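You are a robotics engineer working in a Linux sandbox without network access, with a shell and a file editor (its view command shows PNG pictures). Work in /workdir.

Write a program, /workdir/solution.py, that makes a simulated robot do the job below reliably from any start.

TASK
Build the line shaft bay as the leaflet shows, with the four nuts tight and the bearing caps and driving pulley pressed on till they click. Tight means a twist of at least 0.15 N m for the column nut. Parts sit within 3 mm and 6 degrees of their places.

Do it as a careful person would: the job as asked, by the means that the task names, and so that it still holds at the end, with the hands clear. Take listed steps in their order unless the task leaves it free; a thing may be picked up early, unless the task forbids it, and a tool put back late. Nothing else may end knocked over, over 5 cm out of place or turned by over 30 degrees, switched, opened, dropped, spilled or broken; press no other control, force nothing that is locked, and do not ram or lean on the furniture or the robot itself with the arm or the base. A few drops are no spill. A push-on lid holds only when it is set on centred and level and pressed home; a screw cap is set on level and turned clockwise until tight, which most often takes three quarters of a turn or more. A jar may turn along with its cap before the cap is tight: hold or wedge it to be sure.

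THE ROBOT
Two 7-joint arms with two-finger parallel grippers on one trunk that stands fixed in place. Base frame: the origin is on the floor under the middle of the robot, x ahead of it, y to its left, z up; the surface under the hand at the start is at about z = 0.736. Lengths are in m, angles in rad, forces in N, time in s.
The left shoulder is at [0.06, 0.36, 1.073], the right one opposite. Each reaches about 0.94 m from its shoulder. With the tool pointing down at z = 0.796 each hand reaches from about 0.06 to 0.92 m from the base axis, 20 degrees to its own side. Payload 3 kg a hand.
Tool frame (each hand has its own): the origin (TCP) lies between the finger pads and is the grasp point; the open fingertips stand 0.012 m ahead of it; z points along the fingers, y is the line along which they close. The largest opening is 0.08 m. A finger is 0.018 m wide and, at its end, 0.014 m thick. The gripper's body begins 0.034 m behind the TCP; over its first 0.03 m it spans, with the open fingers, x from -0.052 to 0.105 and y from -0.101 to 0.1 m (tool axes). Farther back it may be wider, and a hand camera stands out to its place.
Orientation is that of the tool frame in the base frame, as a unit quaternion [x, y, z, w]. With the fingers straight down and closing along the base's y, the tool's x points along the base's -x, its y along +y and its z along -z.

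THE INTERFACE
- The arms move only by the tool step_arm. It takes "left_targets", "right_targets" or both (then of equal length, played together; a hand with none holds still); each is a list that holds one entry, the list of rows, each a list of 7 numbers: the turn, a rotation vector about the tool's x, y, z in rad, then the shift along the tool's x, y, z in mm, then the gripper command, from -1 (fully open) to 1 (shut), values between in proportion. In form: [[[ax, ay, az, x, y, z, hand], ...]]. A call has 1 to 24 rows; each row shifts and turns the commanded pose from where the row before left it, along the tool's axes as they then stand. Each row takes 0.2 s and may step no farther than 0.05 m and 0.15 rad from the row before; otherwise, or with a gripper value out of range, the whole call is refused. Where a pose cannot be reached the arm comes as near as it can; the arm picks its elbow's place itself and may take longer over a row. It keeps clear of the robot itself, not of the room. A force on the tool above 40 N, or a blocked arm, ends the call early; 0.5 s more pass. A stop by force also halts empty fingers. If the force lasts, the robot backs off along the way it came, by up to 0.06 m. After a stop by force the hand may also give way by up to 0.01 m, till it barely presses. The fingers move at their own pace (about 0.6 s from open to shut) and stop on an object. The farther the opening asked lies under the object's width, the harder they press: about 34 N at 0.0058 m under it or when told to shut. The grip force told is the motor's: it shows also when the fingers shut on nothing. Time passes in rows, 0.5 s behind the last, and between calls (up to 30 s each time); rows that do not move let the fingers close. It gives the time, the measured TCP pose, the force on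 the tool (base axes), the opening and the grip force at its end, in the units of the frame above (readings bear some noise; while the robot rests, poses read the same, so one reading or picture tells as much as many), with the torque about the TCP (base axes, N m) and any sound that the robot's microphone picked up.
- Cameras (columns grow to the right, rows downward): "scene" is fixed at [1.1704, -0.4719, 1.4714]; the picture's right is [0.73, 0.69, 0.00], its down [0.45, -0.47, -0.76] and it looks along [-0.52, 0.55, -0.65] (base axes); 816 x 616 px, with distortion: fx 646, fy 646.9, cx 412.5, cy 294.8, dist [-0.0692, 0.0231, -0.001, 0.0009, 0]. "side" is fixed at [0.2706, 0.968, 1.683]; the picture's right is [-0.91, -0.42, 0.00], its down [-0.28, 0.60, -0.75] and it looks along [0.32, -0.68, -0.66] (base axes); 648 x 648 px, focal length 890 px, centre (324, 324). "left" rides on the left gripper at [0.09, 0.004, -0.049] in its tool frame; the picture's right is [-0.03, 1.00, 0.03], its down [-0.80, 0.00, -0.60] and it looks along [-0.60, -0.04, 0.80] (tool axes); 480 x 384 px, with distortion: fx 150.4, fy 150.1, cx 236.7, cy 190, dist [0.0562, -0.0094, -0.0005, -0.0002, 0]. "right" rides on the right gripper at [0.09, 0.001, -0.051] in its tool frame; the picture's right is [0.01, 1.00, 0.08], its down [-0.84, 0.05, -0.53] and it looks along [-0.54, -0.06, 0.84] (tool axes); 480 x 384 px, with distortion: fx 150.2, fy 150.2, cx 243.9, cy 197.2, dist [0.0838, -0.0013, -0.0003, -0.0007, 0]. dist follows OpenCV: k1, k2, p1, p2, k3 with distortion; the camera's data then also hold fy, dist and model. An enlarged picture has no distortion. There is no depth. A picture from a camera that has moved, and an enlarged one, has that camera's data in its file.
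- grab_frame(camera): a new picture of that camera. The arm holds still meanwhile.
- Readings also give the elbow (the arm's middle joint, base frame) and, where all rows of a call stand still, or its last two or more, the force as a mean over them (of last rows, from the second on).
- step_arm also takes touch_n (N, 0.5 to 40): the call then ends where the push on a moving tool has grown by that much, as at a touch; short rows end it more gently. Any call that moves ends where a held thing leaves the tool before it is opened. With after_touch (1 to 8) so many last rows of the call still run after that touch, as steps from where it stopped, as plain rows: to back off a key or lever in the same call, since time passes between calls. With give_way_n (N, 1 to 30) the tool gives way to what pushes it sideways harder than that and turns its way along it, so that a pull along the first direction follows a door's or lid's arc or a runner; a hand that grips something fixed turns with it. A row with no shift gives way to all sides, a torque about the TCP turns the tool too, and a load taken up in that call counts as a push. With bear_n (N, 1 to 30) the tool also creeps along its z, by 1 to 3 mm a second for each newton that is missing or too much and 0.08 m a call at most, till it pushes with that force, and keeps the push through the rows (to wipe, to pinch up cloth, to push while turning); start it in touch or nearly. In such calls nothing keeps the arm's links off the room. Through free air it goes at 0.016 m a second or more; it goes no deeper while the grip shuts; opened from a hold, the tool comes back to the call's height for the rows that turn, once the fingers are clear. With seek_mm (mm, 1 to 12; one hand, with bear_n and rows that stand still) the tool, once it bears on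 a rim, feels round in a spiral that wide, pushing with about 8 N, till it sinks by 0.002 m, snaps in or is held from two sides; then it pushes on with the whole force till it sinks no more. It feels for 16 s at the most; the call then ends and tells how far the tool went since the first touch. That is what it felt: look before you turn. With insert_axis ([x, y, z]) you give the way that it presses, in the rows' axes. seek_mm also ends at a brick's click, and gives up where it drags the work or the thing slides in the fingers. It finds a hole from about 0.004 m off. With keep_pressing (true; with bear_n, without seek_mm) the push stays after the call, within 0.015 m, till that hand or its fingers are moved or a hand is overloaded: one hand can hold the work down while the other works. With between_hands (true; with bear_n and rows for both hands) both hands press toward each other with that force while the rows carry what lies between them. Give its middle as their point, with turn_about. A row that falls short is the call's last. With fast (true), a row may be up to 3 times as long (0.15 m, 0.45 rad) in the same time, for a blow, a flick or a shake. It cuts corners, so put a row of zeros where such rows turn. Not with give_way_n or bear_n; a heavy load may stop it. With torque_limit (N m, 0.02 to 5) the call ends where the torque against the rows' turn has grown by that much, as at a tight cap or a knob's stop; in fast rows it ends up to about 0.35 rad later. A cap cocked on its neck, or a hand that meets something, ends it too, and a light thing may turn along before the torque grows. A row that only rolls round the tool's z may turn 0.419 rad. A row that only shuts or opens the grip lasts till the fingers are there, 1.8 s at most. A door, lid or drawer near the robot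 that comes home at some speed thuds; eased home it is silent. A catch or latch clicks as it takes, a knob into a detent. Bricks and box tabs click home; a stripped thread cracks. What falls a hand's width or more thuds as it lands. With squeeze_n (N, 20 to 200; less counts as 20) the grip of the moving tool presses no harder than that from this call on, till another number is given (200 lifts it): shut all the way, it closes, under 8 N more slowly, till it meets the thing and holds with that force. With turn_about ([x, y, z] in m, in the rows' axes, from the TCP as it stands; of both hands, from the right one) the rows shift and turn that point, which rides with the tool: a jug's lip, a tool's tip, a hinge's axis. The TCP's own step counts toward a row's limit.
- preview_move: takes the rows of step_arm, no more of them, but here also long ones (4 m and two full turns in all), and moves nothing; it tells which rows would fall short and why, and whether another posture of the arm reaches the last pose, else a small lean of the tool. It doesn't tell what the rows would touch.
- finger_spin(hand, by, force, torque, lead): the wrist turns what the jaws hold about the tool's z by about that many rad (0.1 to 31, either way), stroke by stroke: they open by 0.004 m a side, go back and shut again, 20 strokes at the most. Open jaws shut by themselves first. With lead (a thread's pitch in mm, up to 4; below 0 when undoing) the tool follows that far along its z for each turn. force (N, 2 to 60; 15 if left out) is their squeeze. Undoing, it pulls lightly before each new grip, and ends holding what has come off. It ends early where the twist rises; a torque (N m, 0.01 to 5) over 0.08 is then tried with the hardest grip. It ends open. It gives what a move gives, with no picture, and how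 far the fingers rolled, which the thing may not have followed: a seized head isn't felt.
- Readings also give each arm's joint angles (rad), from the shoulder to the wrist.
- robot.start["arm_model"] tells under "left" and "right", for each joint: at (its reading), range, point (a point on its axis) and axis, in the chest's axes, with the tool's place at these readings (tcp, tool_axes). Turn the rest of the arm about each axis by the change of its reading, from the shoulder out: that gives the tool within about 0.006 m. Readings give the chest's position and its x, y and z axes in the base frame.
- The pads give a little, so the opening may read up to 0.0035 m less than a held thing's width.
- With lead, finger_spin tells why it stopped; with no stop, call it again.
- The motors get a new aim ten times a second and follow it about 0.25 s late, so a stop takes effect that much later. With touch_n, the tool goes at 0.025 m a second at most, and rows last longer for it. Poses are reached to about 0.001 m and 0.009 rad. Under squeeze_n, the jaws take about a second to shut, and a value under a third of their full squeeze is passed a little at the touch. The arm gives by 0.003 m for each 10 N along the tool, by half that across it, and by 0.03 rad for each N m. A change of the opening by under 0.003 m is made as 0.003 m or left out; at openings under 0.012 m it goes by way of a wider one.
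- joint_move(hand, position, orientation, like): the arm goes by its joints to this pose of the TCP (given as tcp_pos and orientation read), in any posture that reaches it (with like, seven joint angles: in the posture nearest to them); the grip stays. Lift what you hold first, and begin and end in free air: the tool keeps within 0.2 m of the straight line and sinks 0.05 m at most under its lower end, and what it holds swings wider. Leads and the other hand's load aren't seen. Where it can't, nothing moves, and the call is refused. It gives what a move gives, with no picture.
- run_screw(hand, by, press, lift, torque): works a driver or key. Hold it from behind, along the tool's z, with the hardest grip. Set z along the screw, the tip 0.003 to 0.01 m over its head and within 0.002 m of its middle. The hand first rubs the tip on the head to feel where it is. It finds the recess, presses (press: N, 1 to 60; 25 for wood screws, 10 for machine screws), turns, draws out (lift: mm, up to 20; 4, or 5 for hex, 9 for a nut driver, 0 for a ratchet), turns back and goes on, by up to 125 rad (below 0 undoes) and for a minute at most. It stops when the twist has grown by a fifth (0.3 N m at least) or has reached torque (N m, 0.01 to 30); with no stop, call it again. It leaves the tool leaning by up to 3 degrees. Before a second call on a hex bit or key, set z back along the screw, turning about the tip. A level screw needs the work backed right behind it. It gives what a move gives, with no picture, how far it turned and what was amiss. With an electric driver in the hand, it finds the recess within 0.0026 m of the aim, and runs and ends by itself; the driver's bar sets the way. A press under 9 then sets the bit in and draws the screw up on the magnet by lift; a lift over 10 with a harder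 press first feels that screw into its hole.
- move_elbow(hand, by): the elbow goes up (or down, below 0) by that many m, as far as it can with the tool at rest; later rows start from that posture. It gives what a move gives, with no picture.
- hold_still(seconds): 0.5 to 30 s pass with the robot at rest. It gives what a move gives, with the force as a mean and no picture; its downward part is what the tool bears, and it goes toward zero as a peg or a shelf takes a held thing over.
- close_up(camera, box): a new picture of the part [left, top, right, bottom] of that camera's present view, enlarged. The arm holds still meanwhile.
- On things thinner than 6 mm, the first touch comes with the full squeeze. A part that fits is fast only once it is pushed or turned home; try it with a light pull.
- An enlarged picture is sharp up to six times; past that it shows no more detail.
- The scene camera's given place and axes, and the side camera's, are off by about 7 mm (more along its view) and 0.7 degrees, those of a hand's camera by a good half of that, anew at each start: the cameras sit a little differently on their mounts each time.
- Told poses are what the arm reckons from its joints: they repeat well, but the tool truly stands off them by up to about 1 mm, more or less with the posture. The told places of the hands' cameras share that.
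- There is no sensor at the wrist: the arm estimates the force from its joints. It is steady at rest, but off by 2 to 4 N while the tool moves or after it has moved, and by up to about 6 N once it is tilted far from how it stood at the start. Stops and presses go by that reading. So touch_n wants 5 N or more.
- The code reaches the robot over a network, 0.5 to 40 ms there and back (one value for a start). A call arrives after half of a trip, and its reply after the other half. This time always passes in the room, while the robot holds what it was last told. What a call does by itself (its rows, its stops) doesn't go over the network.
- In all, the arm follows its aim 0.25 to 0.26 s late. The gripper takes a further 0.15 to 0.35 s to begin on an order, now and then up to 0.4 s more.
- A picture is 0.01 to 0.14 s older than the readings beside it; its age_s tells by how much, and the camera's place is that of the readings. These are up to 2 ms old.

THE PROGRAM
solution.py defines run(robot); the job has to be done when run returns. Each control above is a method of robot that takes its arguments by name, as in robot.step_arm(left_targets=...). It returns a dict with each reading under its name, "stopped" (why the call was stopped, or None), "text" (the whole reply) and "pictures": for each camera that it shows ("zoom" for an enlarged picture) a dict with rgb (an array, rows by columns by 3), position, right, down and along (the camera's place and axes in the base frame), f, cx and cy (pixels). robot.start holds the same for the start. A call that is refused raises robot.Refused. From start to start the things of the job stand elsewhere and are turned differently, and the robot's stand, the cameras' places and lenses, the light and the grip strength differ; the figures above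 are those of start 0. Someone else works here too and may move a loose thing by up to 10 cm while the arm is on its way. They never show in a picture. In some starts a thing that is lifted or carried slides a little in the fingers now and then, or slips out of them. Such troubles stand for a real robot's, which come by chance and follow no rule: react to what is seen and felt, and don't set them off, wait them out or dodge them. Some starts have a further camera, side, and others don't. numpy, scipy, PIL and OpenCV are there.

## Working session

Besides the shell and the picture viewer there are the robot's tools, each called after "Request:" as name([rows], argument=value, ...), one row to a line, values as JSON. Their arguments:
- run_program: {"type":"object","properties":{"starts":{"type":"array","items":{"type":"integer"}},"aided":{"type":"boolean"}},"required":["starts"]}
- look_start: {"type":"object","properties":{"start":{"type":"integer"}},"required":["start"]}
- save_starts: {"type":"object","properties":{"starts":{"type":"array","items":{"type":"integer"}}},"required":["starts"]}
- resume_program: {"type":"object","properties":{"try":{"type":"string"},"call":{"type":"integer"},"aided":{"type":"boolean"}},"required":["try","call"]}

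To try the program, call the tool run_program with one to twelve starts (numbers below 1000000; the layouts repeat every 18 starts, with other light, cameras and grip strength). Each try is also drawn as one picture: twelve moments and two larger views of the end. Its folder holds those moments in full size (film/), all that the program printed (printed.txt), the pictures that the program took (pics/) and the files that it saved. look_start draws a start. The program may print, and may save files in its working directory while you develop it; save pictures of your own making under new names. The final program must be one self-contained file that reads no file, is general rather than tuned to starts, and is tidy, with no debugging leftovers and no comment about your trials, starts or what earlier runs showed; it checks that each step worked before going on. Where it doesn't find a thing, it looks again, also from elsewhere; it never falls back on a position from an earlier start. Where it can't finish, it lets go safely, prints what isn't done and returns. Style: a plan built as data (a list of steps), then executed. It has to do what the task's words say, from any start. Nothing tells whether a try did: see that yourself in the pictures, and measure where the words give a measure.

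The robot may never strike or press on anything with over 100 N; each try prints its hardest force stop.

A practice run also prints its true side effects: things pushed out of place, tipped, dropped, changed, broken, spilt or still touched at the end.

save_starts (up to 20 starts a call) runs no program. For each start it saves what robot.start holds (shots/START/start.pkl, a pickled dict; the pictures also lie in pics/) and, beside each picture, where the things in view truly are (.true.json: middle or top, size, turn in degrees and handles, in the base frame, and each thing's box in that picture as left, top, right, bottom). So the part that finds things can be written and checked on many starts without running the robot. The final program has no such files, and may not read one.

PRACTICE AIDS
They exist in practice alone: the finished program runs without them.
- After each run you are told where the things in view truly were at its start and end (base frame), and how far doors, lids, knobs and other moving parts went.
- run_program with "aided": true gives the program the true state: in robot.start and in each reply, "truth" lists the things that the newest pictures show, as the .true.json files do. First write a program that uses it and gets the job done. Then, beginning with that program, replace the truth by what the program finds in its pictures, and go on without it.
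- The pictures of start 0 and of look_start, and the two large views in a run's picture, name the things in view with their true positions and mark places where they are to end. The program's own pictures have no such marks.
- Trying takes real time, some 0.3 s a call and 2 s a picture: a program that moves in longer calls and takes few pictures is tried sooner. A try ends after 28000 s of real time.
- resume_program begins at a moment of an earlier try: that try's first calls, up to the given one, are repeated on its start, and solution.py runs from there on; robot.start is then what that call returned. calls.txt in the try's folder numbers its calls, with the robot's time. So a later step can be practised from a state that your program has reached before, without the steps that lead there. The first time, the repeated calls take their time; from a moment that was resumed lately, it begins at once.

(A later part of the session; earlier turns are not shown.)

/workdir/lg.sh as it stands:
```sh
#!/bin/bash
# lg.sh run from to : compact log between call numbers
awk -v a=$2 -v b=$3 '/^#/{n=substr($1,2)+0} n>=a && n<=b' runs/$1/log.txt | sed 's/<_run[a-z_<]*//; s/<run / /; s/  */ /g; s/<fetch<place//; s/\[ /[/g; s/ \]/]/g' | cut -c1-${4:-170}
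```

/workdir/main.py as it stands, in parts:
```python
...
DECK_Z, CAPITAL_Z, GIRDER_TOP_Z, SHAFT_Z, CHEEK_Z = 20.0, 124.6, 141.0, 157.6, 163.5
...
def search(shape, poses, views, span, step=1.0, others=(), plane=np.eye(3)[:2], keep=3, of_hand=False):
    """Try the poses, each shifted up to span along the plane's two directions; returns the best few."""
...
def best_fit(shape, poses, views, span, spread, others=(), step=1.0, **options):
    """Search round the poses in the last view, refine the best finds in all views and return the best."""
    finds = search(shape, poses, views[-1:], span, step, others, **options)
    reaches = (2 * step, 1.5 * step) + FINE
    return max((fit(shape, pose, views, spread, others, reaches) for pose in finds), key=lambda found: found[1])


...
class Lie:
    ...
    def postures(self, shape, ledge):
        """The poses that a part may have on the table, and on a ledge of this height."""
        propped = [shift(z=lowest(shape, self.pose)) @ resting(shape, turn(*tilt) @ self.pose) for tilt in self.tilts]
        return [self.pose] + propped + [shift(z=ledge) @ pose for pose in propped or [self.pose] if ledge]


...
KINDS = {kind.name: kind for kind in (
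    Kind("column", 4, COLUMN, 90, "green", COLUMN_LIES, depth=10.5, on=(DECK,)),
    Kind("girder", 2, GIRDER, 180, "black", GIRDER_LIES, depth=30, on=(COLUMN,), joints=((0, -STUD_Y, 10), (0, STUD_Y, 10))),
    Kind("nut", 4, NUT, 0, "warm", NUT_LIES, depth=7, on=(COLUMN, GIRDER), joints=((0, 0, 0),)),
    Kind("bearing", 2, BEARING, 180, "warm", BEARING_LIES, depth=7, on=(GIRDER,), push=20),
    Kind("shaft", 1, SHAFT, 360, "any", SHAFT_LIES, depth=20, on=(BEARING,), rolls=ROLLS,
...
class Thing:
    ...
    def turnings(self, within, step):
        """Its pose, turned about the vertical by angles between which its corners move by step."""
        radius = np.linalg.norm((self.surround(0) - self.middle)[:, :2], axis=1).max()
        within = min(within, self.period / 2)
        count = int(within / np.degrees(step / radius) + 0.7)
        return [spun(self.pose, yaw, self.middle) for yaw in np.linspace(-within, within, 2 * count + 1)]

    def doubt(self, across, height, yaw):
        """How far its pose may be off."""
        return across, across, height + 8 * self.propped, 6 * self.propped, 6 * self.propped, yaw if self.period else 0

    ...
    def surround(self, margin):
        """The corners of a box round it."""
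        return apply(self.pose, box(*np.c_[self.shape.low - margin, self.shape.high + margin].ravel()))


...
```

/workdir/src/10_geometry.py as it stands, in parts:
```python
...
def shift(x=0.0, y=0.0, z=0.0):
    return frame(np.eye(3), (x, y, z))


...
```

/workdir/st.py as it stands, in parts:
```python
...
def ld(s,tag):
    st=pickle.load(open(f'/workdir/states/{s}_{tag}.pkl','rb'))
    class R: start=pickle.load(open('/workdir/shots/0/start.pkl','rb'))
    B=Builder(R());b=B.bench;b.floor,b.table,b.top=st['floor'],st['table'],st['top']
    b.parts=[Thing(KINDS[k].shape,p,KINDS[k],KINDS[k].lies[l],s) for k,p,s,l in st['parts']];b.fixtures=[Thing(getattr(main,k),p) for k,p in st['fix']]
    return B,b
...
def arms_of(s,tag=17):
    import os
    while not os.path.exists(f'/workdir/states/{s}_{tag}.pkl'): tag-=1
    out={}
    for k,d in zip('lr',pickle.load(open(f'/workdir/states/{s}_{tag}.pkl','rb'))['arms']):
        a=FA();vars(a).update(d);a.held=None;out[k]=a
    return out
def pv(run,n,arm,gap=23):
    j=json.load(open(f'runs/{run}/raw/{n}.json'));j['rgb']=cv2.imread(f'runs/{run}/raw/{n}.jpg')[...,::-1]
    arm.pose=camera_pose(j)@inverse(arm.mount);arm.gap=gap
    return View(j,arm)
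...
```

```bash
cd /workdir && for s in 107 108 109 113 114; do echo "== $s"; grep -E "^ *(!!|DROP|ID|TAKE|==)" runs/047_start$s/log.txt | grep -v "^ *ID" | cut -c1-170 | tail -28; done
```

```text
== 107
  TAKE girder 0 left w24 cost28 [735. 172. 754.] yaw2 tilt10 roll19 bend[25.  3.] slack125 -> [718. -92. 878.] yaw-0 tilt10 roll36 bend[52.  6.] slack38
  DROP girder [735. 170. 958.]
!! left girder: the girder slipped out of the fingers
  TAKE girder 0 left w24 cost28 [735. 162. 754.] yaw-3 tilt10 roll14 bend[25.  2.] slack123 -> [718. -92. 878.] yaw-0 tilt10 roll36 bend[52.  6.] slack38
  DROP girder [736.  39. 956.]
!! left girder: the girder slipped out of the fingers
  TAKE girder 0 left w24 cost30 [762. 225. 754.] yaw-5 tilt10 roll6 bend[26.  1.] slack112 -> [718. -92. 878.] yaw-0 tilt10 roll36 bend[52.  6.] slack38
== saved 7 call 361 real 431
===== 7 right girder
  TAKE cap 0 right w16 cost35 [696.  43. 754.] yaw19 tilt0 roll14 bend[50.  0.] slack45 -> [552.  20. 754.] yaw90 tilt0 roll-52 bend[30.  0.] slack174
  TAKE girder 1 left w23 cost12 [726.  57. 755.] yaw-92 tilt4 roll-67 bend[38.  0.] slack80 -> [636. 192. 752.] yaw-30 tilt0 roll-14 bend[27.  0.] slack195
  TAKE girder 1 left w39 cost64 [624. 175. 754.] yaw-120 tilt48 roll-88 bend[15. 48.] slack196 -> [598. 159. 774.] yaw-30 tilt22 roll-10 bend[-8.  4.] slack280
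  TAKE girder 0 right w24 cost23 [597. 159. 752.] yaw61 tilt0 roll-17 bend[49.  0.] slack51 -> [ 717. -242.  877.] yaw-0 tilt0 roll10 bend[46.  0.] slack140
!! right girder: the girder is not where it was
  TAKE girder 0 right w24 cost40 [642. 171. 769.] yaw61 tilt8 roll-21 bend[53.  8.] slack22 -> [ 717. -242.  878.] yaw-0 tilt10 roll11 bend[31.  2.] slack174
!! right girder: the girder is not where it was
  TAKE girder 0 right w24 cost29 [643. 183. 768.] yaw61 tilt10 roll-17 bend[42.  4.] slack34 -> [ 717. -242.  877.] yaw-0 tilt0 roll10 bend[46.  0.] slack140
!! right girder: the girder is not where it was
  TAKE girder 0 right w24 cost40 [642. 172. 770.] yaw61 tilt8 roll-21 bend[53.  8.] slack22 -> [ 717. -242.  878.] yaw-0 tilt10 roll11 bend[31.  2.] slack174
!! right girder: the girder is not where it was
  TAKE girder 0 right w24 cost37 [641. 179. 763.] yaw61 tilt6 roll-17 bend[50.  3.] slack24 -> [ 717. -242.  878.] yaw-0 tilt10 roll11 bend[31.  2.] slack174
  DROP girder [644. 180. 960.]
!! right girder: the girder slipped out of the fingers
  TAKE girder 0 right w24 cost34 [645. 179. 754.] yaw63 tilt10 roll-21 bend[42.  4.] slack32 -> [ 717. -242.  878.] yaw-0 tilt10 roll11 bend[31.  2.] slack174
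  DROP girder [633. 148. 958.]
!! right girder: the girder slipped out of the fingers
  TAKE girder 0 right w24 cost23 [627. 152. 752.] yaw48 tilt0 roll-6 bend[52.  0.] slack34 -> [ 717. -242.  877.] yaw-0 tilt0 roll10 bend[46.  0.] slack140
== saved end call 620 real 905
== 108
  DROP column [846. -93. 922.]
!! near left column: the column slipped out of the fingers
  TAKE column 0 right w6 cost65 [845. -94. 859.] yaw43 tilt20 roll-26 bend[39.  9.] slack37 -> [720. 144. 879.] yaw35 tilt20 roll3 bend[38.  1.] slack41
== saved 5 call 304 real 450
===== 5 near right column
  TAKE column 0 right w6 cost121 [ 944. -145.  858.] yaw-5 tilt50 roll19 bend[11. 15.] slack7 -> [695.  -7. 877.] yaw95 tilt50 roll-76 bend[16. 48.] slack126
== saved 6 call 338 real 488
===== 6 left girder
  TAKE girder 0 left w24 cost18 [731. 429. 749.] yaw7 tilt0 roll2 bend[36.  0.] slack122 -> [776. 135. 874.] yaw-10 tilt0 roll7 bend[58.  0.] slack57
  DROP girder [766. 272. 952.]
!! left girder: the girder slipped out of the fingers
  TAKE girder 0 left w24 cost33 [560. 365. 751.] yaw-152 tilt10 roll-155 bend[29.  4.] slack262 -> [776. 135. 875.] yaw-10 tilt10 roll7 bend[41.  1.] slack91
  DROP girder [559. 365. 955.]
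!! left girder: the girder slipped out of the fingers
  TAKE girder 0 left w24 cost24 [559. 363. 759.] yaw28 tilt9 roll28 bend[29.  1.] slack266 -> [776. 135. 874.] yaw-10 tilt0 roll7 bend[58.  0.] slack57
!! left girder: the girder is not where it was
  TAKE girder 0 left w24 cost25 [556. 366. 761.] yaw28 tilt10 roll27 bend[0. 1.] slack326 -> [776. 135. 874.] yaw-10 tilt0 roll7 bend[58.  0.] slack57
!! left girder: the girder is not where it was
  TAKE girder 0 left w24 cost33 [558. 365. 751.] yaw-153 tilt10 roll-155 bend[29.  4.] slack264 -> [776. 135. 875.] yaw-10 tilt10 roll7 bend[41.  1.] slack91
== saved 7 call 462 real 825
===== 7 right girder
  TAKE bearing 0 left w32 cost29 [790. 358. 757.] yaw-92 tilt0 roll-91 bend[46.  0.] slack68 -> [568. -60. 757.] yaw0 tilt0 roll40 bend[35.  0.] slack138
!! right girder: the bearing is not where it was
  TAKE bearing 0 left w32 cost30 [798. 365. 757.] yaw65 tilt0 roll65 bend[47.  0.] slack61 -> [568. -60. 757.] yaw0 tilt0 roll40 bend[35.  0.] slack138
  TAKE girder 0 left w24 cost26 [813. 321. 749.] yaw-9 tilt0 roll-6 bend[50.  0.] slack44 -> [749. -12. 874.] yaw-10 tilt0 roll18 bend[65.  0.] slack24
!! right girder: the girder is not where it was
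  TAKE girder 0 left w24 cost27 [808. 320. 758.] yaw-9 tilt3 roll-5 bend[52.  2.] slack45 -> [749. -12. 874.] yaw-10 tilt0 roll18 bend[65.  0.] slack24
== saved end call 552 real 936
== 109
  TAKE girder 0 left w24 cost20 [778. 319. 754.] yaw-20 tilt0 roll-17 bend[44.  0.] slack78 -> [608.   0. 754.] yaw-105 tilt0 roll-72 bend[34.  0.] slack141
  TAKE girder 0 right w24 cost46 [608.   0. 755.] yaw75 tilt10 roll-44 bend[22.  7.] slack163 -> [829. -64. 880.] yaw-16 tilt10 roll39 bend[60.  6.] slack11
== saved 7 call 385 real 548
===== 7 right girder
  TAKE girder 0 left w24 cost33 [572. 401. 767.] yaw-96 tilt16 roll-102 bend[42.  4.] slack230 -> [608.   0. 754.] yaw-105 tilt0 roll-72 bend[34.  0.] slack141
!! right girder: the girder is not where it was
  TAKE girder 0 left w24 cost12 [717. 162. 754.] yaw-44 tilt0 roll-27 bend[38.  0.] slack110 -> [596.   0. 754.] yaw-90 tilt0 roll-56 bend[33.  0.] slack151
  DROP girder [683. 113. 809.]
!! right girder: the girder slipped out of the fingers
  TAKE girder 1 left w23 cost4 [705. 130. 754.] yaw-62 tilt0 roll-42 bend[38.  0.] slack112 -> [680. 176. 754.] yaw-30 tilt0 roll-13 bend[33.  0.] slack149
  TAKE girder 1 left w39 cost64 [688. 191. 756.] yaw60 tilt48 roll62 bend[44. 41.] slack77 -> [714. 187. 775.] yaw-30 tilt22 roll-16 bend[5. 6.] slack181
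  TAKE girder 0 right w24 cost104 PINCH [774.   6. 798.] yaw147 tilt40 roll-113 bend[24. 36.] slack48 -> [563. -68. 760.] yaw90 tilt46 roll-47 bend[51. 34.] slack121
!! right girder: the fingers missed the girder
  TAKE girder 0 right w24 cost95 PINCH [760.  -5. 795.] yaw154 tilt42 roll-119 bend[24. 40.] slack54 -> [600.  -8. 760.] yaw90 tilt35 roll-48 bend[56. 27.] slack79
!! right girder: the fingers missed the girder
  TAKE girder 1 left w17 cost114 PINCH [762.   4. 767.] yaw-49 tilt25 roll-26 bend[31. 21.] slack51 -> [690.  84. 761.] yaw-31 tilt13 roll-6 bend[19.  3.] slack148
!! right girder: the girder is not where it was
  TAKE girder 0 right w24 cost95 PINCH [763.  -6. 789.] yaw154 tilt42 roll-119 bend[24. 40.] slack52 -> [599.  -8. 760.] yaw90 tilt34 roll-48 bend[54. 26.] slack84
!! right girder: the right arm was stopped: stopped in row 3 (right hand): the force on the tool passed its limit at 62 N (the readings are from after the stop); the comm
  TAKE girder 0 right w24 cost105 PINCH [770.  -6. 789.] yaw153 tilt52 roll-117 bend[14. 48.] slack55 -> [600.  -8. 760.] yaw90 tilt45 roll-46 bend[58. 31.] slack51
!! right girder: the fingers missed the girder
  TAKE girder 0 left w24 cost16 [712. 187. 754.] yaw-122 tilt0 roll-107 bend[37.  0.] slack122 -> [596.   0. 754.] yaw-90 tilt0 roll-56 bend[33.  0.] slack151
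  DROP girder [646.  81. 794.]
!! right girder: the girder slipped out of the fingers
  TAKE bearing 0 right w32 cost20 [571.  89. 763.] yaw80 tilt10 roll-40 bend[26.  6.] slack142 -> [552.   0. 763.] yaw-180 tilt10 roll-146 bend[42.  6.] slack160
  TAKE girder 1 right w39 cost65 [600.  87. 756.] yaw161 tilt48 roll-112 bend[ 4. 44.] slack139 -> [594.  65. 775.] yaw30 tilt22 roll9 bend[5. 3.] slack177
  TAKE girder 0 right w24 cost22 [588.  61. 754.] yaw121 tilt0 roll-82 bend[37.  0.] slack122 -> [ 786. -207.  878.] yaw-16 tilt0 roll28 bend[57.  0.] slack65
== saved end call 792 real 1679
== 113
== saved 4 call 225 real 260
===== 4 near left column
  TAKE column 0 right w24 cost18 [ 816. -412.  851.] yaw-27 tilt0 roll23 bend[57.  0.] slack50 -> [ 723. -133.  871.] yaw83 tilt0 roll-64 bend[50.  0.] slack106
  DROP column [ 815. -411.  931.]
!! near left column: the column slipped out of the fingers
  TAKE column 1 right w16 cost71 [ 787. -459.  772.] yaw61 tilt22 roll-74 bend[32. 21.] slack88 -> [ 504. -492.  792.] yaw90 tilt71 roll-82 bend[ 9. 70.] slack310
  TAKE column 0 right w24 cost23 [ 504. -500.  851.] yaw-3 tilt0 roll-15 bend[26.  0.] slack342 -> [ 723. -133.  871.] yaw83 tilt0 roll-64 bend[50.  0.] slack106
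== saved 5 call 312 real 414
===== 5 near right column
  TAKE column 0 right w24 cost72 [838.  28. 854.] yaw65 tilt30 roll-42 bend[39. 19.] slack7 -> [ 705. -282.  874.] yaw-7 tilt30 roll16 bend[-1.  8.] slack243
== saved 6 call 344 real 455
===== 6 left girder
  TAKE girder 0 left w24 cost15 [758. 156. 762.] yaw-9 tilt0 roll7 bend[45.  0.] slack72 -> [568.   0. 762.] yaw-90 tilt0 roll-55 bend[31.  0.] slack175
  TAKE girder 0 right w24 cost17 [568.   0. 762.] yaw90 tilt0 roll-55 bend[31.  0.] slack175 -> [ 778. -140.  886.] yaw-7 tilt0 roll24 bend[59.  0.] slack56
!! left girder: the girder is not where it was
  TAKE girder 0 right w24 cost18 [584.  54. 762.] yaw89 tilt0 roll-51 bend[36.  0.] slack130 -> [ 778. -140.  886.] yaw-7 tilt0 roll24 bend[59.  0.] slack56
  DROP girder [584.  54. 967.]
!! left girder: the girder slipped out of the fingers
  TAKE girder 0 right w24 cost18 [584.  54. 762.] yaw89 tilt0 roll-51 bend[36.  0.] slack131 -> [ 778. -140.  886.] yaw-7 tilt0 roll24 bend[59.  0.] slack56
!! left girder: the girder slipped out of the fingers
  TAKE girder 1 right w23 cost8 [597.  54. 762.] yaw86 tilt0 roll-48 bend[38.  0.] slack120 -> [608. 172. 762.] yaw90 tilt0 roll-46 bend[53.  0.] slack36
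!! left girder: the girder is not where it was
  TAKE girder 0 right w24 cost17 [598.  51. 762.] yaw86 tilt0 roll-48 bend[38.  0.] slack121 -> [ 778. -140.  886.] yaw-7 tilt0 roll24 bend[59.  0.] slack56
== saved 7 call 502 real 755
===== 7 right girder
  TAKE girder 0 left w24 cost18 [768. 224. 762.] yaw-8 tilt0 roll2 bend[44.  0.] slack78 -> [568.   0. 762.] yaw-105 tilt0 roll-70 bend[31.  0.] slack175
  TAKE girder 0 right w24 cost21 [568.   0. 762.] yaw75 tilt0 roll-40 bend[31.  0.] slack175 -> [ 759. -289.  886.] yaw-7 tilt0 roll13 bend[52.  0.] slack104
== saved end call 573 real 828
== 114
  TAKE column 0 right w24 cost43 [ 912. -196.  851.] yaw24 tilt30 roll-14 bend[28.  7.] slack25 -> [ 812. -120.  871.] yaw5 tilt30 roll14 bend[14.  7.] slack104
== saved 4 call 220 real 239
===== 4 near left column
  TAKE column 0 left w24 cost40 [881. 275. 851.] yaw-48 tilt20 roll-46 bend[43. 14.] slack29 -> [689.  19. 871.] yaw-85 tilt20 roll-61 bend[33. 17.] slack128
== saved 5 call 255 real 272
===== 5 near right column
  TAKE column 1 right w15 cost69 PINCH [ 862. -322.  767.] yaw131 tilt20 roll-125 bend[38. 16.] slack33 -> [ 614. -314.  767.] yaw-30 tilt20 roll31 bend[48. 10.] slack181
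  TAKE column 1 right w16 cost42 [ 642. -331.  766.] yaw-31 tilt20 roll30 bend[52. 10.] slack154 -> [ 647. -429.  766.] yaw30 tilt20 roll-33 bend[51. 11.] slack148
  TAKE column 1 right w16 cost50 [ 622. -442.  761.] yaw30 tilt20 roll-42 bend[ 0. 13.] slack269 -> [ 603. -434.  817.] yaw30 tilt71 roll-25 bend[53. 23.] slack39
  TAKE column 0 right w24 cost18 [ 599. -435.  848.] yaw30 tilt0 roll-38 bend[31.  0.] slack263 -> [ 703. -130.  868.] yaw5 tilt0 roll14 bend[47.  0.] slack125
== saved 6 call 378 real 482
===== 6 left girder
  TAKE girder 0 left w24 cost19 [702. 313. 759.] yaw6 tilt0 roll10 bend[33.  0.] slack153 -> [743.  24. 884.] yaw5 tilt0 roll31 bend[61.  0.] slack46
  DROP girder [729. 189. 964.]
!! left girder: the girder slipped out of the fingers
  TAKE girder 0 left w24 cost13 [728. 190. 759.] yaw-21 tilt0 roll-7 bend[39.  0.] slack108 -> [743.  24. 884.] yaw5 tilt0 roll31 bend[61.  0.] slack46
  DROP girder [728. 187. 961.]
!! left girder: the girder slipped out of the fingers
  TAKE girder 0 left w24 cost19 [800. 284. 759.] yaw-78 tilt0 roll-72 bend[48.  0.] slack55 -> [743.  24. 884.] yaw5 tilt0 roll31 bend[61.  0.] slack46
  DROP girder [784. 177. 963.]
!! left girder: the girder slipped out of the fingers
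  TAKE girder 0 left w24 cost17 [777. 174. 767.] yaw-71 tilt7 roll-57 bend[37.  3.] slack79 -> [743.  24. 884.] yaw5 tilt0 roll31 bend[61.  0.] slack46
!! left girder: the girder is not where it was
  TAKE girder 0 left w24 cost26 [734. 449. 759.] yaw21 tilt0 roll14 bend[38.  0.] slack118 -> [743.  24. 884.] yaw5 tilt0 roll31 bend[61.  0.] slack46
== saved 7 call 508 real 764
===== 7 right girder
  TAKE girder 0 left w24 cost88 [777. 173. 762.] yaw-71 tilt20 roll-52 bend[66. 16.] slack16 -> [ 757. -125.  886.] yaw-175 tilt20 roll-137 bend[52. 13.] slack8
== saved end call 550 real 815
```

```bash
cd /workdir && ./lg.sh 047_start108 505 552 190 | grep -v "hold " | tail -52; cat mo.py
```

```text
#505 t717 step l go<go_<travel p[820.9 280.7 974.3] F[-1.1 1.6 0.7] M0.19 g53.8/0 J[0.4 0.8 -0.4 1.2 0.3 1.1 -0.]
#506 t718 step l stands<find_parts<find_parts p[820.9 280.6 974.3] F[-1.2 1.6 1.2] M0.20 g79.7/0 
 fit216 @509 identify<identify<examine GIRDER met 0.61 len 395 x [-1.54 1.6 -2.82 3.61 10.06 3.07]
 fit217 @509 identify<identify<examine GIRDER met 0.62 len 414 x [-0.11 1.14 -2.95 1.09 -7.68 -0.47]
 fit218 @509 identify<identify<examine GIRDER met 0.58 len 414 x [-0.11 1.07 -1.83 1.83 -6.16 -3.43]
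 ID [808. 322.] gir0:0.45 gir0:0.62 gir1:0.35 gir1:0.44 gir1:0.40 ADDED
 fit219 @510 identify<identify<examine GIRDER met 0.47 len 396 x [-0.37 -0.52 -0.12 -1.71 3.49 1.02]
 ID [861. 313.] gir0:0.43 gir0:0.47 gir1:0.36 gir1:0.39 gir1:0.37 
 TAKE girder 0 left w24 cost27 [808. 320. 758.] yaw-9 tilt3 roll-5 bend[52. 2.] slack45 -> [749. -12. 874.] yaw-10 tilt0 roll18 bend[65. 0.] slack24
#511 t735 step l go<go_<travel p[805.7 320. 974.4] F[0.4 0.2 1.] M0.18 g79.7/0 J[0.2 0.7 -0.2 1.3 0.1 1.1 -1.2]
#512 t736 step l go<go_<travel p[806.7 319.2 838.1] F[-1.5 0.1 2.1] M0.15 g79.7/0 J[0.2 0.9 -0.2 1.3 0.2 0.9 -1.2]
#513 t738 step l reach<take<take p[806.6 319.3 838.1] F[-0.1 0.7 2.2] M0.27 g45.7/0 
 fit220 @515 sight<reach<take GIRDER met 0.49 len 395 x [0.56 -0.73 -1.46 -2.02 -1.14 0.59]
 fit221 @515 sight<reach<take GIRDER met 0.49 len 395 x [-0.44 -0.73 -1.45 -2.01 -1.11 1.67]
 fit222 @515 sight<reach<take GIRDER met 0.49 len 395 x [0.57 -0.74 -1.48 -2.01 -1.18 -0.48]
#516 t742 step l reach<take<take p[808.1 320.8 791.7] F[-0.2 -0.6 1.8] M0.25 g45.7/0 
 fit223 @518 sight<reach<take GIRDER met 0.50 len 645 x [-0.03 -0.04 -0.03 0. 0. 0.03]
#519 t744 step l arrive<reach<take p[807.8 320.6 756.8] F[-1.6 -1.1 1.9] M0.20 g45.7/0 
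#520 t746 step l grasp<grasp<take p[807.8 320.7 756.4] F[-0.1 -1.2 1.6] M0.11 g23.8/33 
#521 t747 step l grasp<grasp<take p[807.8 321.1 781.1] F[-1.3 -0.4 -0.4] M-0.05 g23.8/33 
 fit224 @525 sight_held<grasp<grasp GIRDER met 0.53 len 583 x [0.28 0.2 0. 0.06 -0.39 0.06]
 fit225 @525 sight_held<grasp<grasp GIRDER met 0.43 len 594 x [0.17 0.23 -1.12 0.02 -0.95 0.04]
 fit226 @525 sight_held<grasp<grasp GIRDER met 0.52 len 583 x [0.29 0.2 -0. 0.14 -0.4 0.07]
 fit227 @525 sight_held<grasp<grasp GIRDER met 0.40 len 580 x [-0.13 -0.22 0.21 0.15 -0.24 0.46]
#526 t750 step l go<go_<travel p[807.5 320.7 953.5] F[0.2 1.1 -0.7] M0.04 g23.8/33 J[0.3 0.8 -0.4 1.2 0.3 1.2 -0.2]
#527 t754 step l go<go_<travel p[732.1 0.2 953.8] F[-1.1 -0.5 -2.5] M0.15 g23.8/33 J[0.8 0.9 -0.5 1.1 0.4 1.2 1.2]
#528 t755 step l go<go_<travel p[734.1 1.4 954.4] F[-1.2 -0.3 -0.6] M0.15 g23.8/33 J[0.8 0.9 -0.5 1.1 0.4 1.2 1.2]
 fit228 @530 sight_floor<line_up<place DECK met 0.69 len 551 x [0.47 -0.02 0. 0. 0. 0.13]
 fit229 @532 sight_seat<line_up<place COLUMN met 0.74 len 342 x [0.19 0.51 1.04 0. 0. -0.14 0.03 -0.22 0. 0. 0. 0.22 -0.18 -0.05 0. 0. 0. 0.48]
 fit230 @532 sight_seat<line_up<place COLUMN met 0.74 len 342 x [0.19 0.51 1.04 0. 0. -0.14 0.03 -0.22 0. 0. 0. 0.21 -0.17 -0.05 0. 0. 0. 0.48]
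#533 t760 step l line_up<place p[749.9 -12.6 914.] F[-2.2 -0.1 0.] M0.12 g23.8/33 
 fit231 @537 sight_held<line_up<place GIRDER met 0.58 len 581 x [0.23 -0.01 -0.25 0.02 0.13 -0.11]
 fit232 @537 sight_held<line_up<place GIRDER met 0.58 len 581 x [0.24 -0.01 -0.28 0.03 0.14 -0.11]
 fit233 @537 sight_held<line_up<place GIRDER met 0.58 len 581 x [0.27 -0.01 -1.27 0.03 -1.36 -0.11]
 fit234 @537 sight_held<line_up<place GIRDER met 0.40 len 574 x [-0.08 -0.32 -1.2 -0.03 -0.67 0.18]
 fit235 @539 sight_seat<line_up<place COLUMN met 0.62 len 524 x [0.06 0.47 0.67 0. 0. -0.11 0.04 0.08 0. 0. 0. 0.67 0.13 -0.05 0. 0. 0. 0.5]
 fit236 @539 sight_seat<line_up<place COLUMN met 0.62 len 515 x [0.16 0.52 1. 0. 0. -0.16 0.04 -0.2 0. 0. 0. 0.26 -0.15 -0.05 0. 0. 0. 0.5]
#540 t765 step l arrive<line_up<place p[748.4 -12.6 906.4] F[-1.6 0.6 -0.5] M0.22 g23.8/32 
#541 t766 step l arrive<line_up<place p[749.5 -13.2 907.1] F[0.5 0.5 0.3] M0.10 g23.8/33 
#542 t768 step l place {'touch_n': 7} p[750.4 -12.2 874.7] F[-0.1 -0.3 2.4] M0.07 g23.8/33 
#543 t770 step l place {'bear_n': 12.0} p[750.3 -12.1 874.7] F[-0.1 -0.2 8.5] M0.11 g23.8/33 
#544 t771 step l release<place p[750.3 -12.1 874.7] F[-0.9 -0.8 0.8] M0.23 g30.8/0 
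#545 t772 step l release<place p[750.3 -12.1 912.8] F[-1.8 0.5 2.7] M0.10 g30.8/0 
 fit237 @548 inspect<place GIRDER met 0.60 len 239 x [0.77 0.39 0.19 -0.48 0.23 0.47]
#549 t776 step l let_go<withdraw p[749.8 -11.8 953.] F[-1.6 1.2 -0.2] M0.12 g38.8/0 
#550 t777 step l go<go_<rest p[747.6 -10.3 1045.4] F[-2.7 -1.3 1.1] M0.11 g38.8/0 J[0.6 1. -0.3 0.6 0.2 1.5 0.3]
#551 t781 step l go<go_<rest p[622.2 560.4 1045.9] F[-1.3 -1.6 -0.6] M0.19 g38.8/0 J[0.3 0.2 -0.7 1.9 0.2 1.1 -0.5]
#552 t782 step l go<go_<rest p[619.4 560.4 1044.4] F[-2.5 -1.9 1.6] M0.27 g38.8/0 J[0.3 0.2 -0.7 1.9 0.1 1.1 -0.4]
END
== saved end call 552 real 936
import cv2,numpy as np,sys
# mo.py cols run:r123 run:o45 ...  (r raw, o overlay; last 480 px of overlay)
cols=int(sys.argv[1]);ims=[];run=None
for a in sys.argv[2:]:
    if ':' in a: run,a=a.split(':')
    if a[0]=='r': im=cv2.imread(f'runs/{run}/raw/{a[1:]}.jpg');ims.append((255*(im/255)**.7).astype(np.uint8))
    else:
        im=cv2.imread(f'runs/{run}/ov/{int(a[1:]):03d}.jpg')
        ims+=[im[:,k:k+480] for k in range(0,im.shape[1],480)] if a[0]=='O' else [im[:,-480:]]
ims=[cv2.resize(i,(480,384)) for i in ims]
ims+=[np.zeros_like(ims[0])]*(-len(ims)%cols)
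cv2.imwrite('v/a.png',np.vstack([np.hstack(ims[i:i+cols]) for i in range(0,len(ims),cols)]))
```

```bash
cd /workdir && python3 mo.py 3 047_start108:r509 r515 o220 r523 r546 r547
```

```text
[ WARN:0@0.030] global loadsave.cpp:275 findDecoder imread_('runs/047_start108/raw/546.jpg'): can't open/read file: check file path/integrity
Traceback (most recent call last):
  File "/workdir/mo.py", line 6, in <module>
    if a[0]=='r': im=cv2.imread(f'runs/{run}/raw/{a[1:]}.jpg');ims.append((255*(im/255)**.7).astype(np.uint8))
                                                                                ~~^~~~
TypeError: unsupported operand type(s) for /: 'NoneType' and 'int'
```

View /workdir/v/a.png

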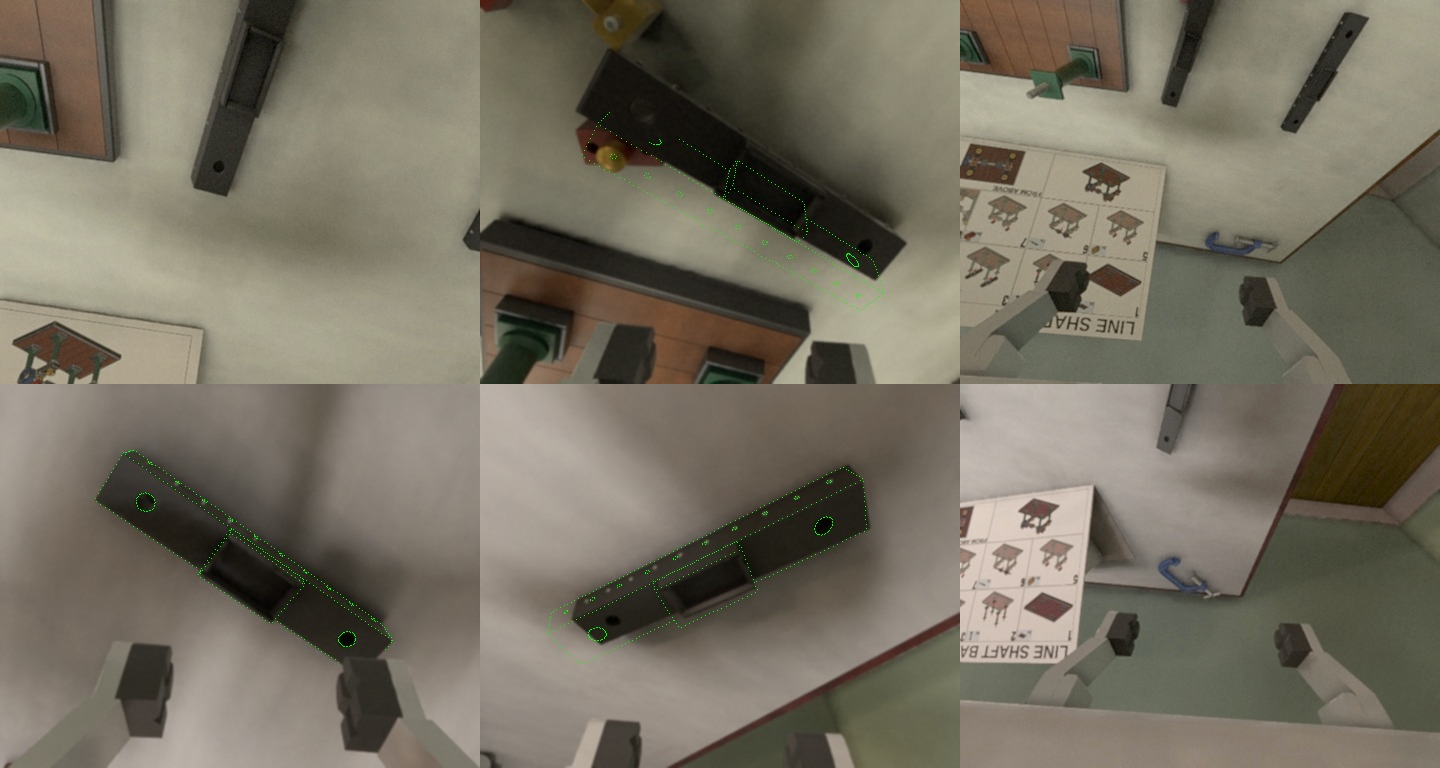

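```bash
cd /workdir && python3 mo.py 3 047_start108:r509 r515 o220 r523 r547 r548
```

```text
(no output)
```

View /workdir/v/a.png

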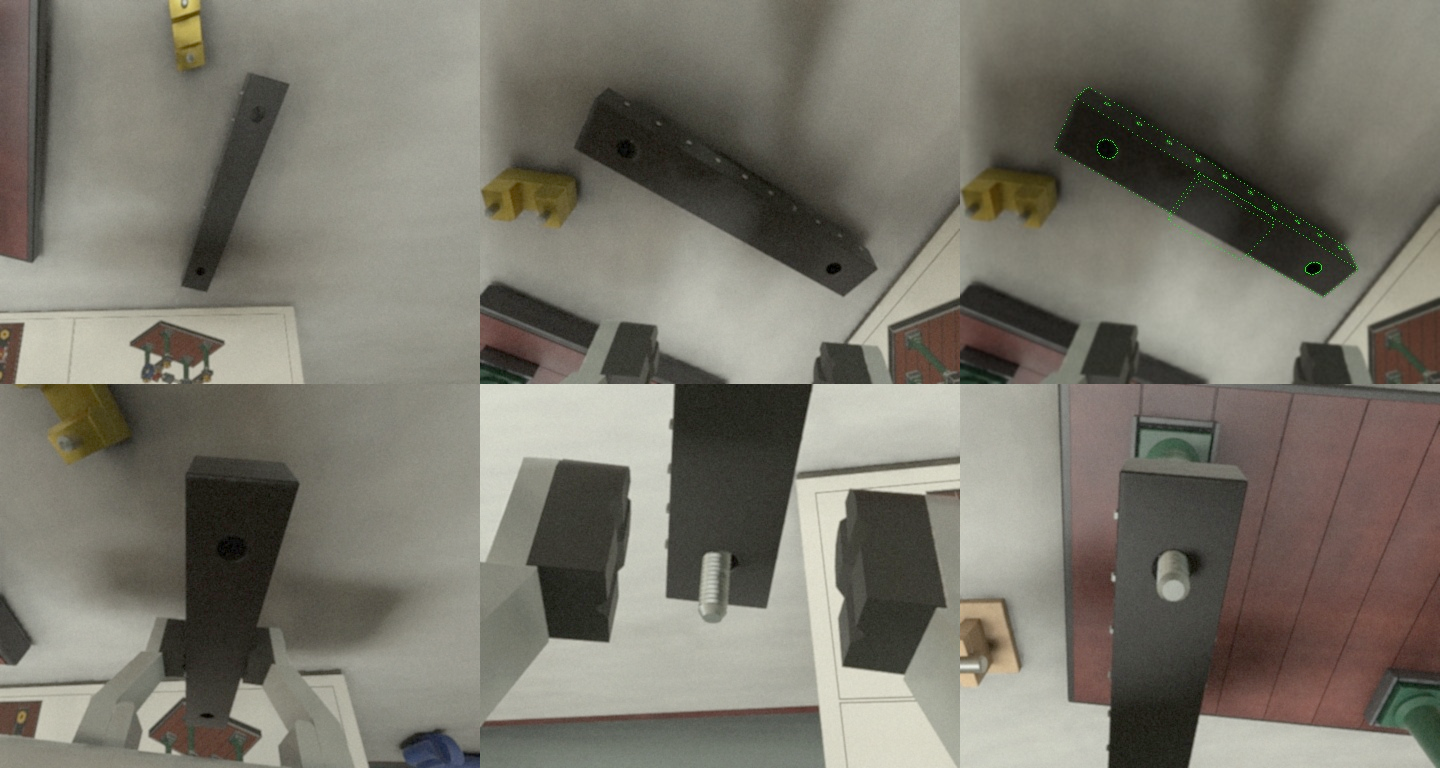

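```bash
cd /workdir && grep -nE "^ *(ID|TAKE|!!)|GIRDER met 0\.[5-9].*" runs/047_start109/log.txt | grep -v "sight" | sed 's/identify<identify<examine//; s/  */ /g' | cut -c1-120 | awk -F: '$1>560' | sed -n 1,200p | grep -B12 -A3 -m1 "PINCH"; grep -hE "ID.*gir.*ADDED" runs/047_start109/log.txt | tail -12
```

```text
658: fit251 @502 GIRDER met 0.62 len 413 x [ 0.94 -1.35 -0.56 -4.27 -1.86 2.61]
660: fit253 @502 GIRDER met 0.50 len 360 x [-1.04 -0.25 -0.1 0. 0. -1.44]
662: fit255 @502 GIRDER met 0.56 len 340 x [ 1.39 -1.31 -1.56 5.63 -0.9 0.39]
664: fit257 @502 GIRDER met 0.57 len 360 x [ 0.52 -1.58 -2.52 6.74 2.59 1.6 ]
666: fit259 @502 GIRDER met 0.53 len 360 x [ 1.1 -1.26 -3.04 5.63 -4.11 0.8 ]
667: fit260 @502 GIRDER met 0.54 len 360 x [ 0.16 -1.3 -2.32 5.07 -6.35 -1.06]
668: fit261 @502 GIRDER met 0.59 len 340 x [ 1.38 -1.12 -1.75 11.72 -0.43 0.25]
670: fit263 @502 GIRDER met 0.55 len 340 x [ 1.13 -1.5 -2.76 9.26 -4.71 -0.06]
671: fit264 @502 GIRDER met 0.56 len 358 x [ 1.3 -1.02 -2.21 10.4 -5.95 0.13]
672: fit265 @502 GIRDER met 0.52 len 395 x [ 0.87 -1.06 -5.37 11.39 -1.01 0.6 ]
673: fit266 @502 GIRDER met 0.58 len 358 x [ 1.66 -1.61 -1.9 10.7 -5.65 -3.06]
674: ID [828. -30.] gir0:0.55 gir0:0.57 gir0:0.62 gir1:0.50 gir1:0.57 gir1:0.54 gir1:0.59 gir1:0.58 ADDED
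675: TAKE girder 0 right w24 cost104 PINCH [774. 6. 798.] yaw147 tilt40 roll-113 bend[24. 36.] slack48 -> [563. -68. 760
691:!! right girder: the fingers missed the girder
698: fit270 @524 GIRDER met 0.75 len 284 x [-2.29 -1.16 -0.11 0. 0. -1.65]
699: fit271 @524 GIRDER met 0.75 len 283 x [-0.19 -1.24 -0.09 0. 0. 1.68]
   ID [770. 233.] gir0:0.64 gir0:0.49 gir1:0.43 gir1:0.58 gir1:0.61 ADDED
   ID [559. 349.] gir0:0.29 gir0:0.58 gir1:0.31 gir1:0.34 gir1:0.34 ADDED
   ID [717. 162.] gir0:0.71 gir0:0.58 gir1:0.45 gir1:0.40 gir1:0.47 ADDED
   ID [705. 130.] gir0:0.47 gir0:0.50 gir1:0.81 gir1:0.81 gir1:0.73 ADDED
   ID [677. 171.] gir0:0.39 gir0:0.42 gir1:0.76 gir1:0.79 gir1:0.75 ADDED
   ID [828. -30.] gir0:0.55 gir0:0.57 gir0:0.62 gir1:0.50 gir1:0.57 gir1:0.54 gir1:0.59 gir1:0.58 ADDED
   ID [849. -35.] gir0:0.48 gir0:0.56 gir0:0.63 gir1:0.45 gir1:0.55 gir1:0.56 gir1:0.54 gir1:0.48 ADDED
   ID [852. -36.] gir0:0.36 gir0:0.50 gir0:0.52 gir1:0.45 gir1:0.53 gir1:0.57 gir1:0.50 gir1:0.57 ADDED
   ID [828. -29.] gir0:0.46 gir0:0.55 gir0:0.65 gir1:0.45 gir1:0.55 gir1:0.54 gir1:0.54 gir1:0.57 ADDED
   ID [712. 187.] gir0:0.85 gir0:0.83 gir1:0.57 gir1:0.53 gir1:0.51 ADDED
   ID [546. 196.] gir0:0.28 gir0:0.54 gir1:0.36 gir1:0.36 gir1:0.58 ADDED
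   ID [588.  61.] gir0:0.80 gir0:0.77 gir1:0.47 gir1:0.51 gir1:0.50 ADDED
```

```bash
cd /workdir && grep -E "identify.*GIRDER met 0\.(5[7-9]|6)|ID.*gir.*ADDED" runs/047_start109/log.txt | sed 's/identify<identify<examine//; s/  */ /g' | cut -c1-60 | grep -B3 -E "559. 349|546. 196"
```

```text
 fit116 @293 GIRDER met 0.57 len 360 x [-1.4 -2.23 -0.22 0. 
 fit117 @293 GIRDER met 0.64 len 278 x [ 1.61 1.67 -11.78 -2
 fit123 @318 GIRDER met 0.58 len 377 x [-0.24 -0.24 2.55 2.6
 ID [559. 349.] gir0:0.29 gir0:0.58 gir1:0.31 gir1:0.34 gir1
--
 fit504 @652 GIRDER met 0.58 len 414 x [-0.64 0.72 3.01 3.29
 fit505 @652 GIRDER met 0.59 len 396 x [-1.03 -0.2 2.31 -3.8
 fit514 @678 GIRDER met 0.58 len 404 x [-1.81 -0.33 3.08 0.9
 ID [546. 196.] gir0:0.28 gir0:0.54 gir1:0.36 gir1:0.36 gir1
```

```bash
cd /workdir && python3 mo.py 3 047_start109:o251 o123 o514
```

```text
(no output)
```

View /workdir/v/a.png

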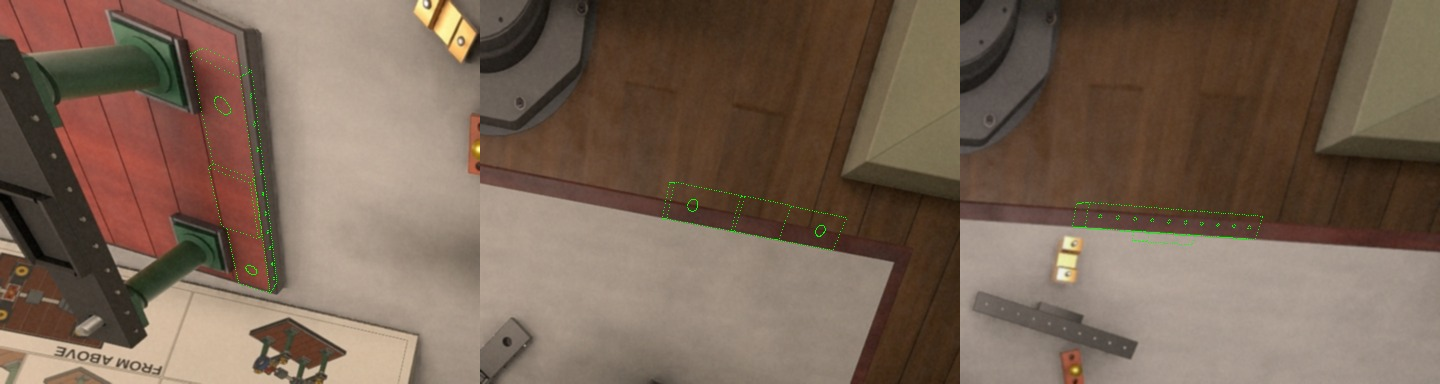

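```bash
cd /workdir; cat st.py; cat t24.py | head -30; cat ed.py; cat t12.sh
```

```text
import pickle,sys,time
import main
from main import *
np.set_printoptions(precision=1,suppress=True,linewidth=200)
def ld(s,tag):
    st=pickle.load(open(f'/workdir/states/{s}_{tag}.pkl','rb'))
    class R: start=pickle.load(open('/workdir/shots/0/start.pkl','rb'))
    B=Builder(R());b=B.bench;b.floor,b.table,b.top=st['floor'],st['table'],st['top']
    b.parts=[Thing(KINDS[k].shape,p,KINDS[k],KINDS[k].lies[l],s) for k,p,s,l in st['parts']];b.fixtures=[Thing(getattr(main,k),p) for k,p in st['fix']]
    return B,b
import json,re,glob
class FA: pass
def arms_of(s,tag=17):
    import os
    while not os.path.exists(f'/workdir/states/{s}_{tag}.pkl'): tag-=1
    out={}
    for k,d in zip('lr',pickle.load(open(f'/workdir/states/{s}_{tag}.pkl','rb'))['arms']):
        a=FA();vars(a).update(d);a.held=None;out[k]=a
    return out
def pv(run,n,arm,gap=23):
    j=json.load(open(f'runs/{run}/raw/{n}.json'));j['rgb']=cv2.imread(f'runs/{run}/raw/{n}.jpg')[...,::-1]
    arm.pose=camera_pose(j)@inverse(arm.mount);arm.gap=gap
    return View(j,arm)
def draw(v,items=(),k=1):
    im=(255*(np.clip(v.rgb,0,255)/255)**.7).astype(np.uint8)
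    if k!=1: im=cv2.resize(im,None,fx=k,fy=k,interpolation=cv2.INTER_CUBIC)
    for sh,p in items:
        for q in ((v.edges(sh,p)[1]+.5)*k-.5).round().astype(int): im[q[1],q[0]]=(0,255,0)
    return im
def sv(ims,cols,name='v/a.png'):
    ims=list(ims)+[np.zeros_like(ims[0])]*(-len(ims)%cols)
    cv2.imwrite(name,np.vstack([np.hstack(ims[i:i+cols]) for i in range(0,len(ims),cols)])[...,::-1])
from st import *
B,b=ld(37,17);A=arms_of(37);run='034_start37'
K=KINDS['pulley']
for n,pt in ((1030,(584,-307)),(1057,(583,-307)),(1085,(555,-328)),(1040,(589,-328)),(1046,(554,-332))):
    t0=time.time()
    j=json.load(open(f'runs/{run}/raw/{n}.json'))
    view=pv(run,n,A['r'],80)
    gs=[Thing(K.shape,shift(*pt,b.table)@pose,K,lie) for lie in K.lies for pose in lie.postures(K.shape)]
    for part in gs:
        part.pose,part.met=best_fit(part.shape,part.turnings(180,3.3),[view],24,part.doubt(3,.5,5),[],1.65)
    print(n,[f'{g.met:.2f}/{tilt_of(g.pose@inverse(g.lie.pose)):.0f}' for g in gs],round(time.time()-t0))
    p=max(gs,key=lambda g:g.met);print(p.pose[:3,3],p.pose[:3,0],lowest(p.shape,p.pose)-b.table)
    v=pv(run,1063,A['r'],74)
    pose,met=best_fit(p.shape,p.turnings(12,1.5),[v],9,p.doubt(2,1,3));print('   sight',met,pose[:3,3],pose[:3,0],lowest(p.shape,pose)-b.table)
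p.pose=pose
b.parts=[q for q in b.parts if q.kind is not K]+[p]
t0=time.time()
w,d=b.choose(K,shift(25)@PLAN[17][3],b.arms[1:]);print(w.cost,d,tilt_of(w.start@w.grip.pose@DOWN),tilt_of(w.goal@w.grip.pose@DOWN),time.time()-t0)
def sub(f,a,b,n=1):
    import glob
    f=glob.glob(f'/workdir/src/{f}*')[0] if f[0].isdigit() else f
    s=open(f).read(); assert a in s,(f,a); open(f,'w').write(s.replace(a,b) if n==0 else s.replace(a,b,n))
def between(f,a,b,new):
    import glob
    f=glob.glob(f'/workdir/src/{f}*')[0] if f[0].isdigit() else f
    s=open(f).read();i=s.index(a);j=s.index(b,i+1) if b else len(s);open(f,'w').write(s[:i]+new+s[j:])
python3 t12.py 0 1 2 3 4 5 6 7 8 > v/t12a.txt & python3 t12.py 9 10 11 12 13 14 15 16 17 > v/t12b.txt; wait
python3 - <<'P'
import difflib
for f in 'ab':
    for o,n in zip(open(f'v/t12{f}0.txt'),open(f'v/t12{f}.txt')):
        o,n=o.split()[:-1],n.split()[:-1]
        d=[f"{' '.join(o[a:b])} => {' '.join(n[c:e])}" for t,a,b,c,e in difflib.SequenceMatcher(None,o,n).get_opcodes() if t!='equal']
        if d: print(o[0],' | '.join(d))
P
```

```bash
cd /workdir && cat > t38.py <<'E'
# re-fit all 'lost' identifications of earlier runs; keep poses for colour statistics
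from st import *
out=[]
for run in sorted(glob.glob('runs/04[1-7]_*'))[int(sys.argv[1])::2]:
    run=run[5:];s=int(run.split('start')[1]);step=0;side='l';n=0
    for l in open(f'runs/{run}/log.txt'):
        if l.startswith('====='): step=int(l.split()[1])
        elif l[0]=='#': side=l.split()[3]
        elif l.startswith('   fit'): n=int(l.split()[1][1:])
        elif l.startswith('   ID') and step>0:
            sc=re.findall(r'(\w\w\w)(\d):([\d.]+)',l)
            if max(float(x[2]) for x in sc)<.53: continue
            pt=[float(x) for x in re.search(r'\[(.*?)\]',l)[1].split()]
            try: B,b=ld(s,step)
            except Exception: continue
            A=arms_of(s,step)
            kinds=[k for k in KINDS.values() if k.name[:3] in [x[0] for x in sc]]
            for ledge in (0,DECK_Z):
                gs=[Thing(k.shape,shift(*pt,b.table)@p,k,lie) for k in kinds for lie in k.lies for p in lie.postures(k.shape,ledge)]
                if len(gs)==len(sc): break
            else: continue
            view=pv(run,n,A[side],80)
            corners=np.vstack([g.surround(0) for g in gs])-(*pt,0);r=np.linalg.norm(corners[:,:2],axis=1).max();span,st_=10+r/3,1.2+r/80
            g=gs[int(np.argmax([float(x[2])-.03*g.propped for x,g in zip(sc,gs)]))]
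            hid=[(o.shape,o.pose) for o in b.parts if o.seat is not None]
            g.pose,g.met=best_fit(g.shape,g.turnings(180,2*st_),[view],span,g.doubt(3,.5,5),hid,st_)
            out.append(dict(run=run,s=s,step=step,side=side,n=n,kind=g.kind.name,pose=g.pose,met=g.met,added='ADDED' in l,pt=pt,ledge=ledge))
pickle.dump(out,open(f'v/ids{sys.argv[1]}.pkl','wb'));print(len(out))
E
(python3 t38.py 0 & python3 t38.py 1; wait) 2>&1 | tail
```

```text
158
189
```

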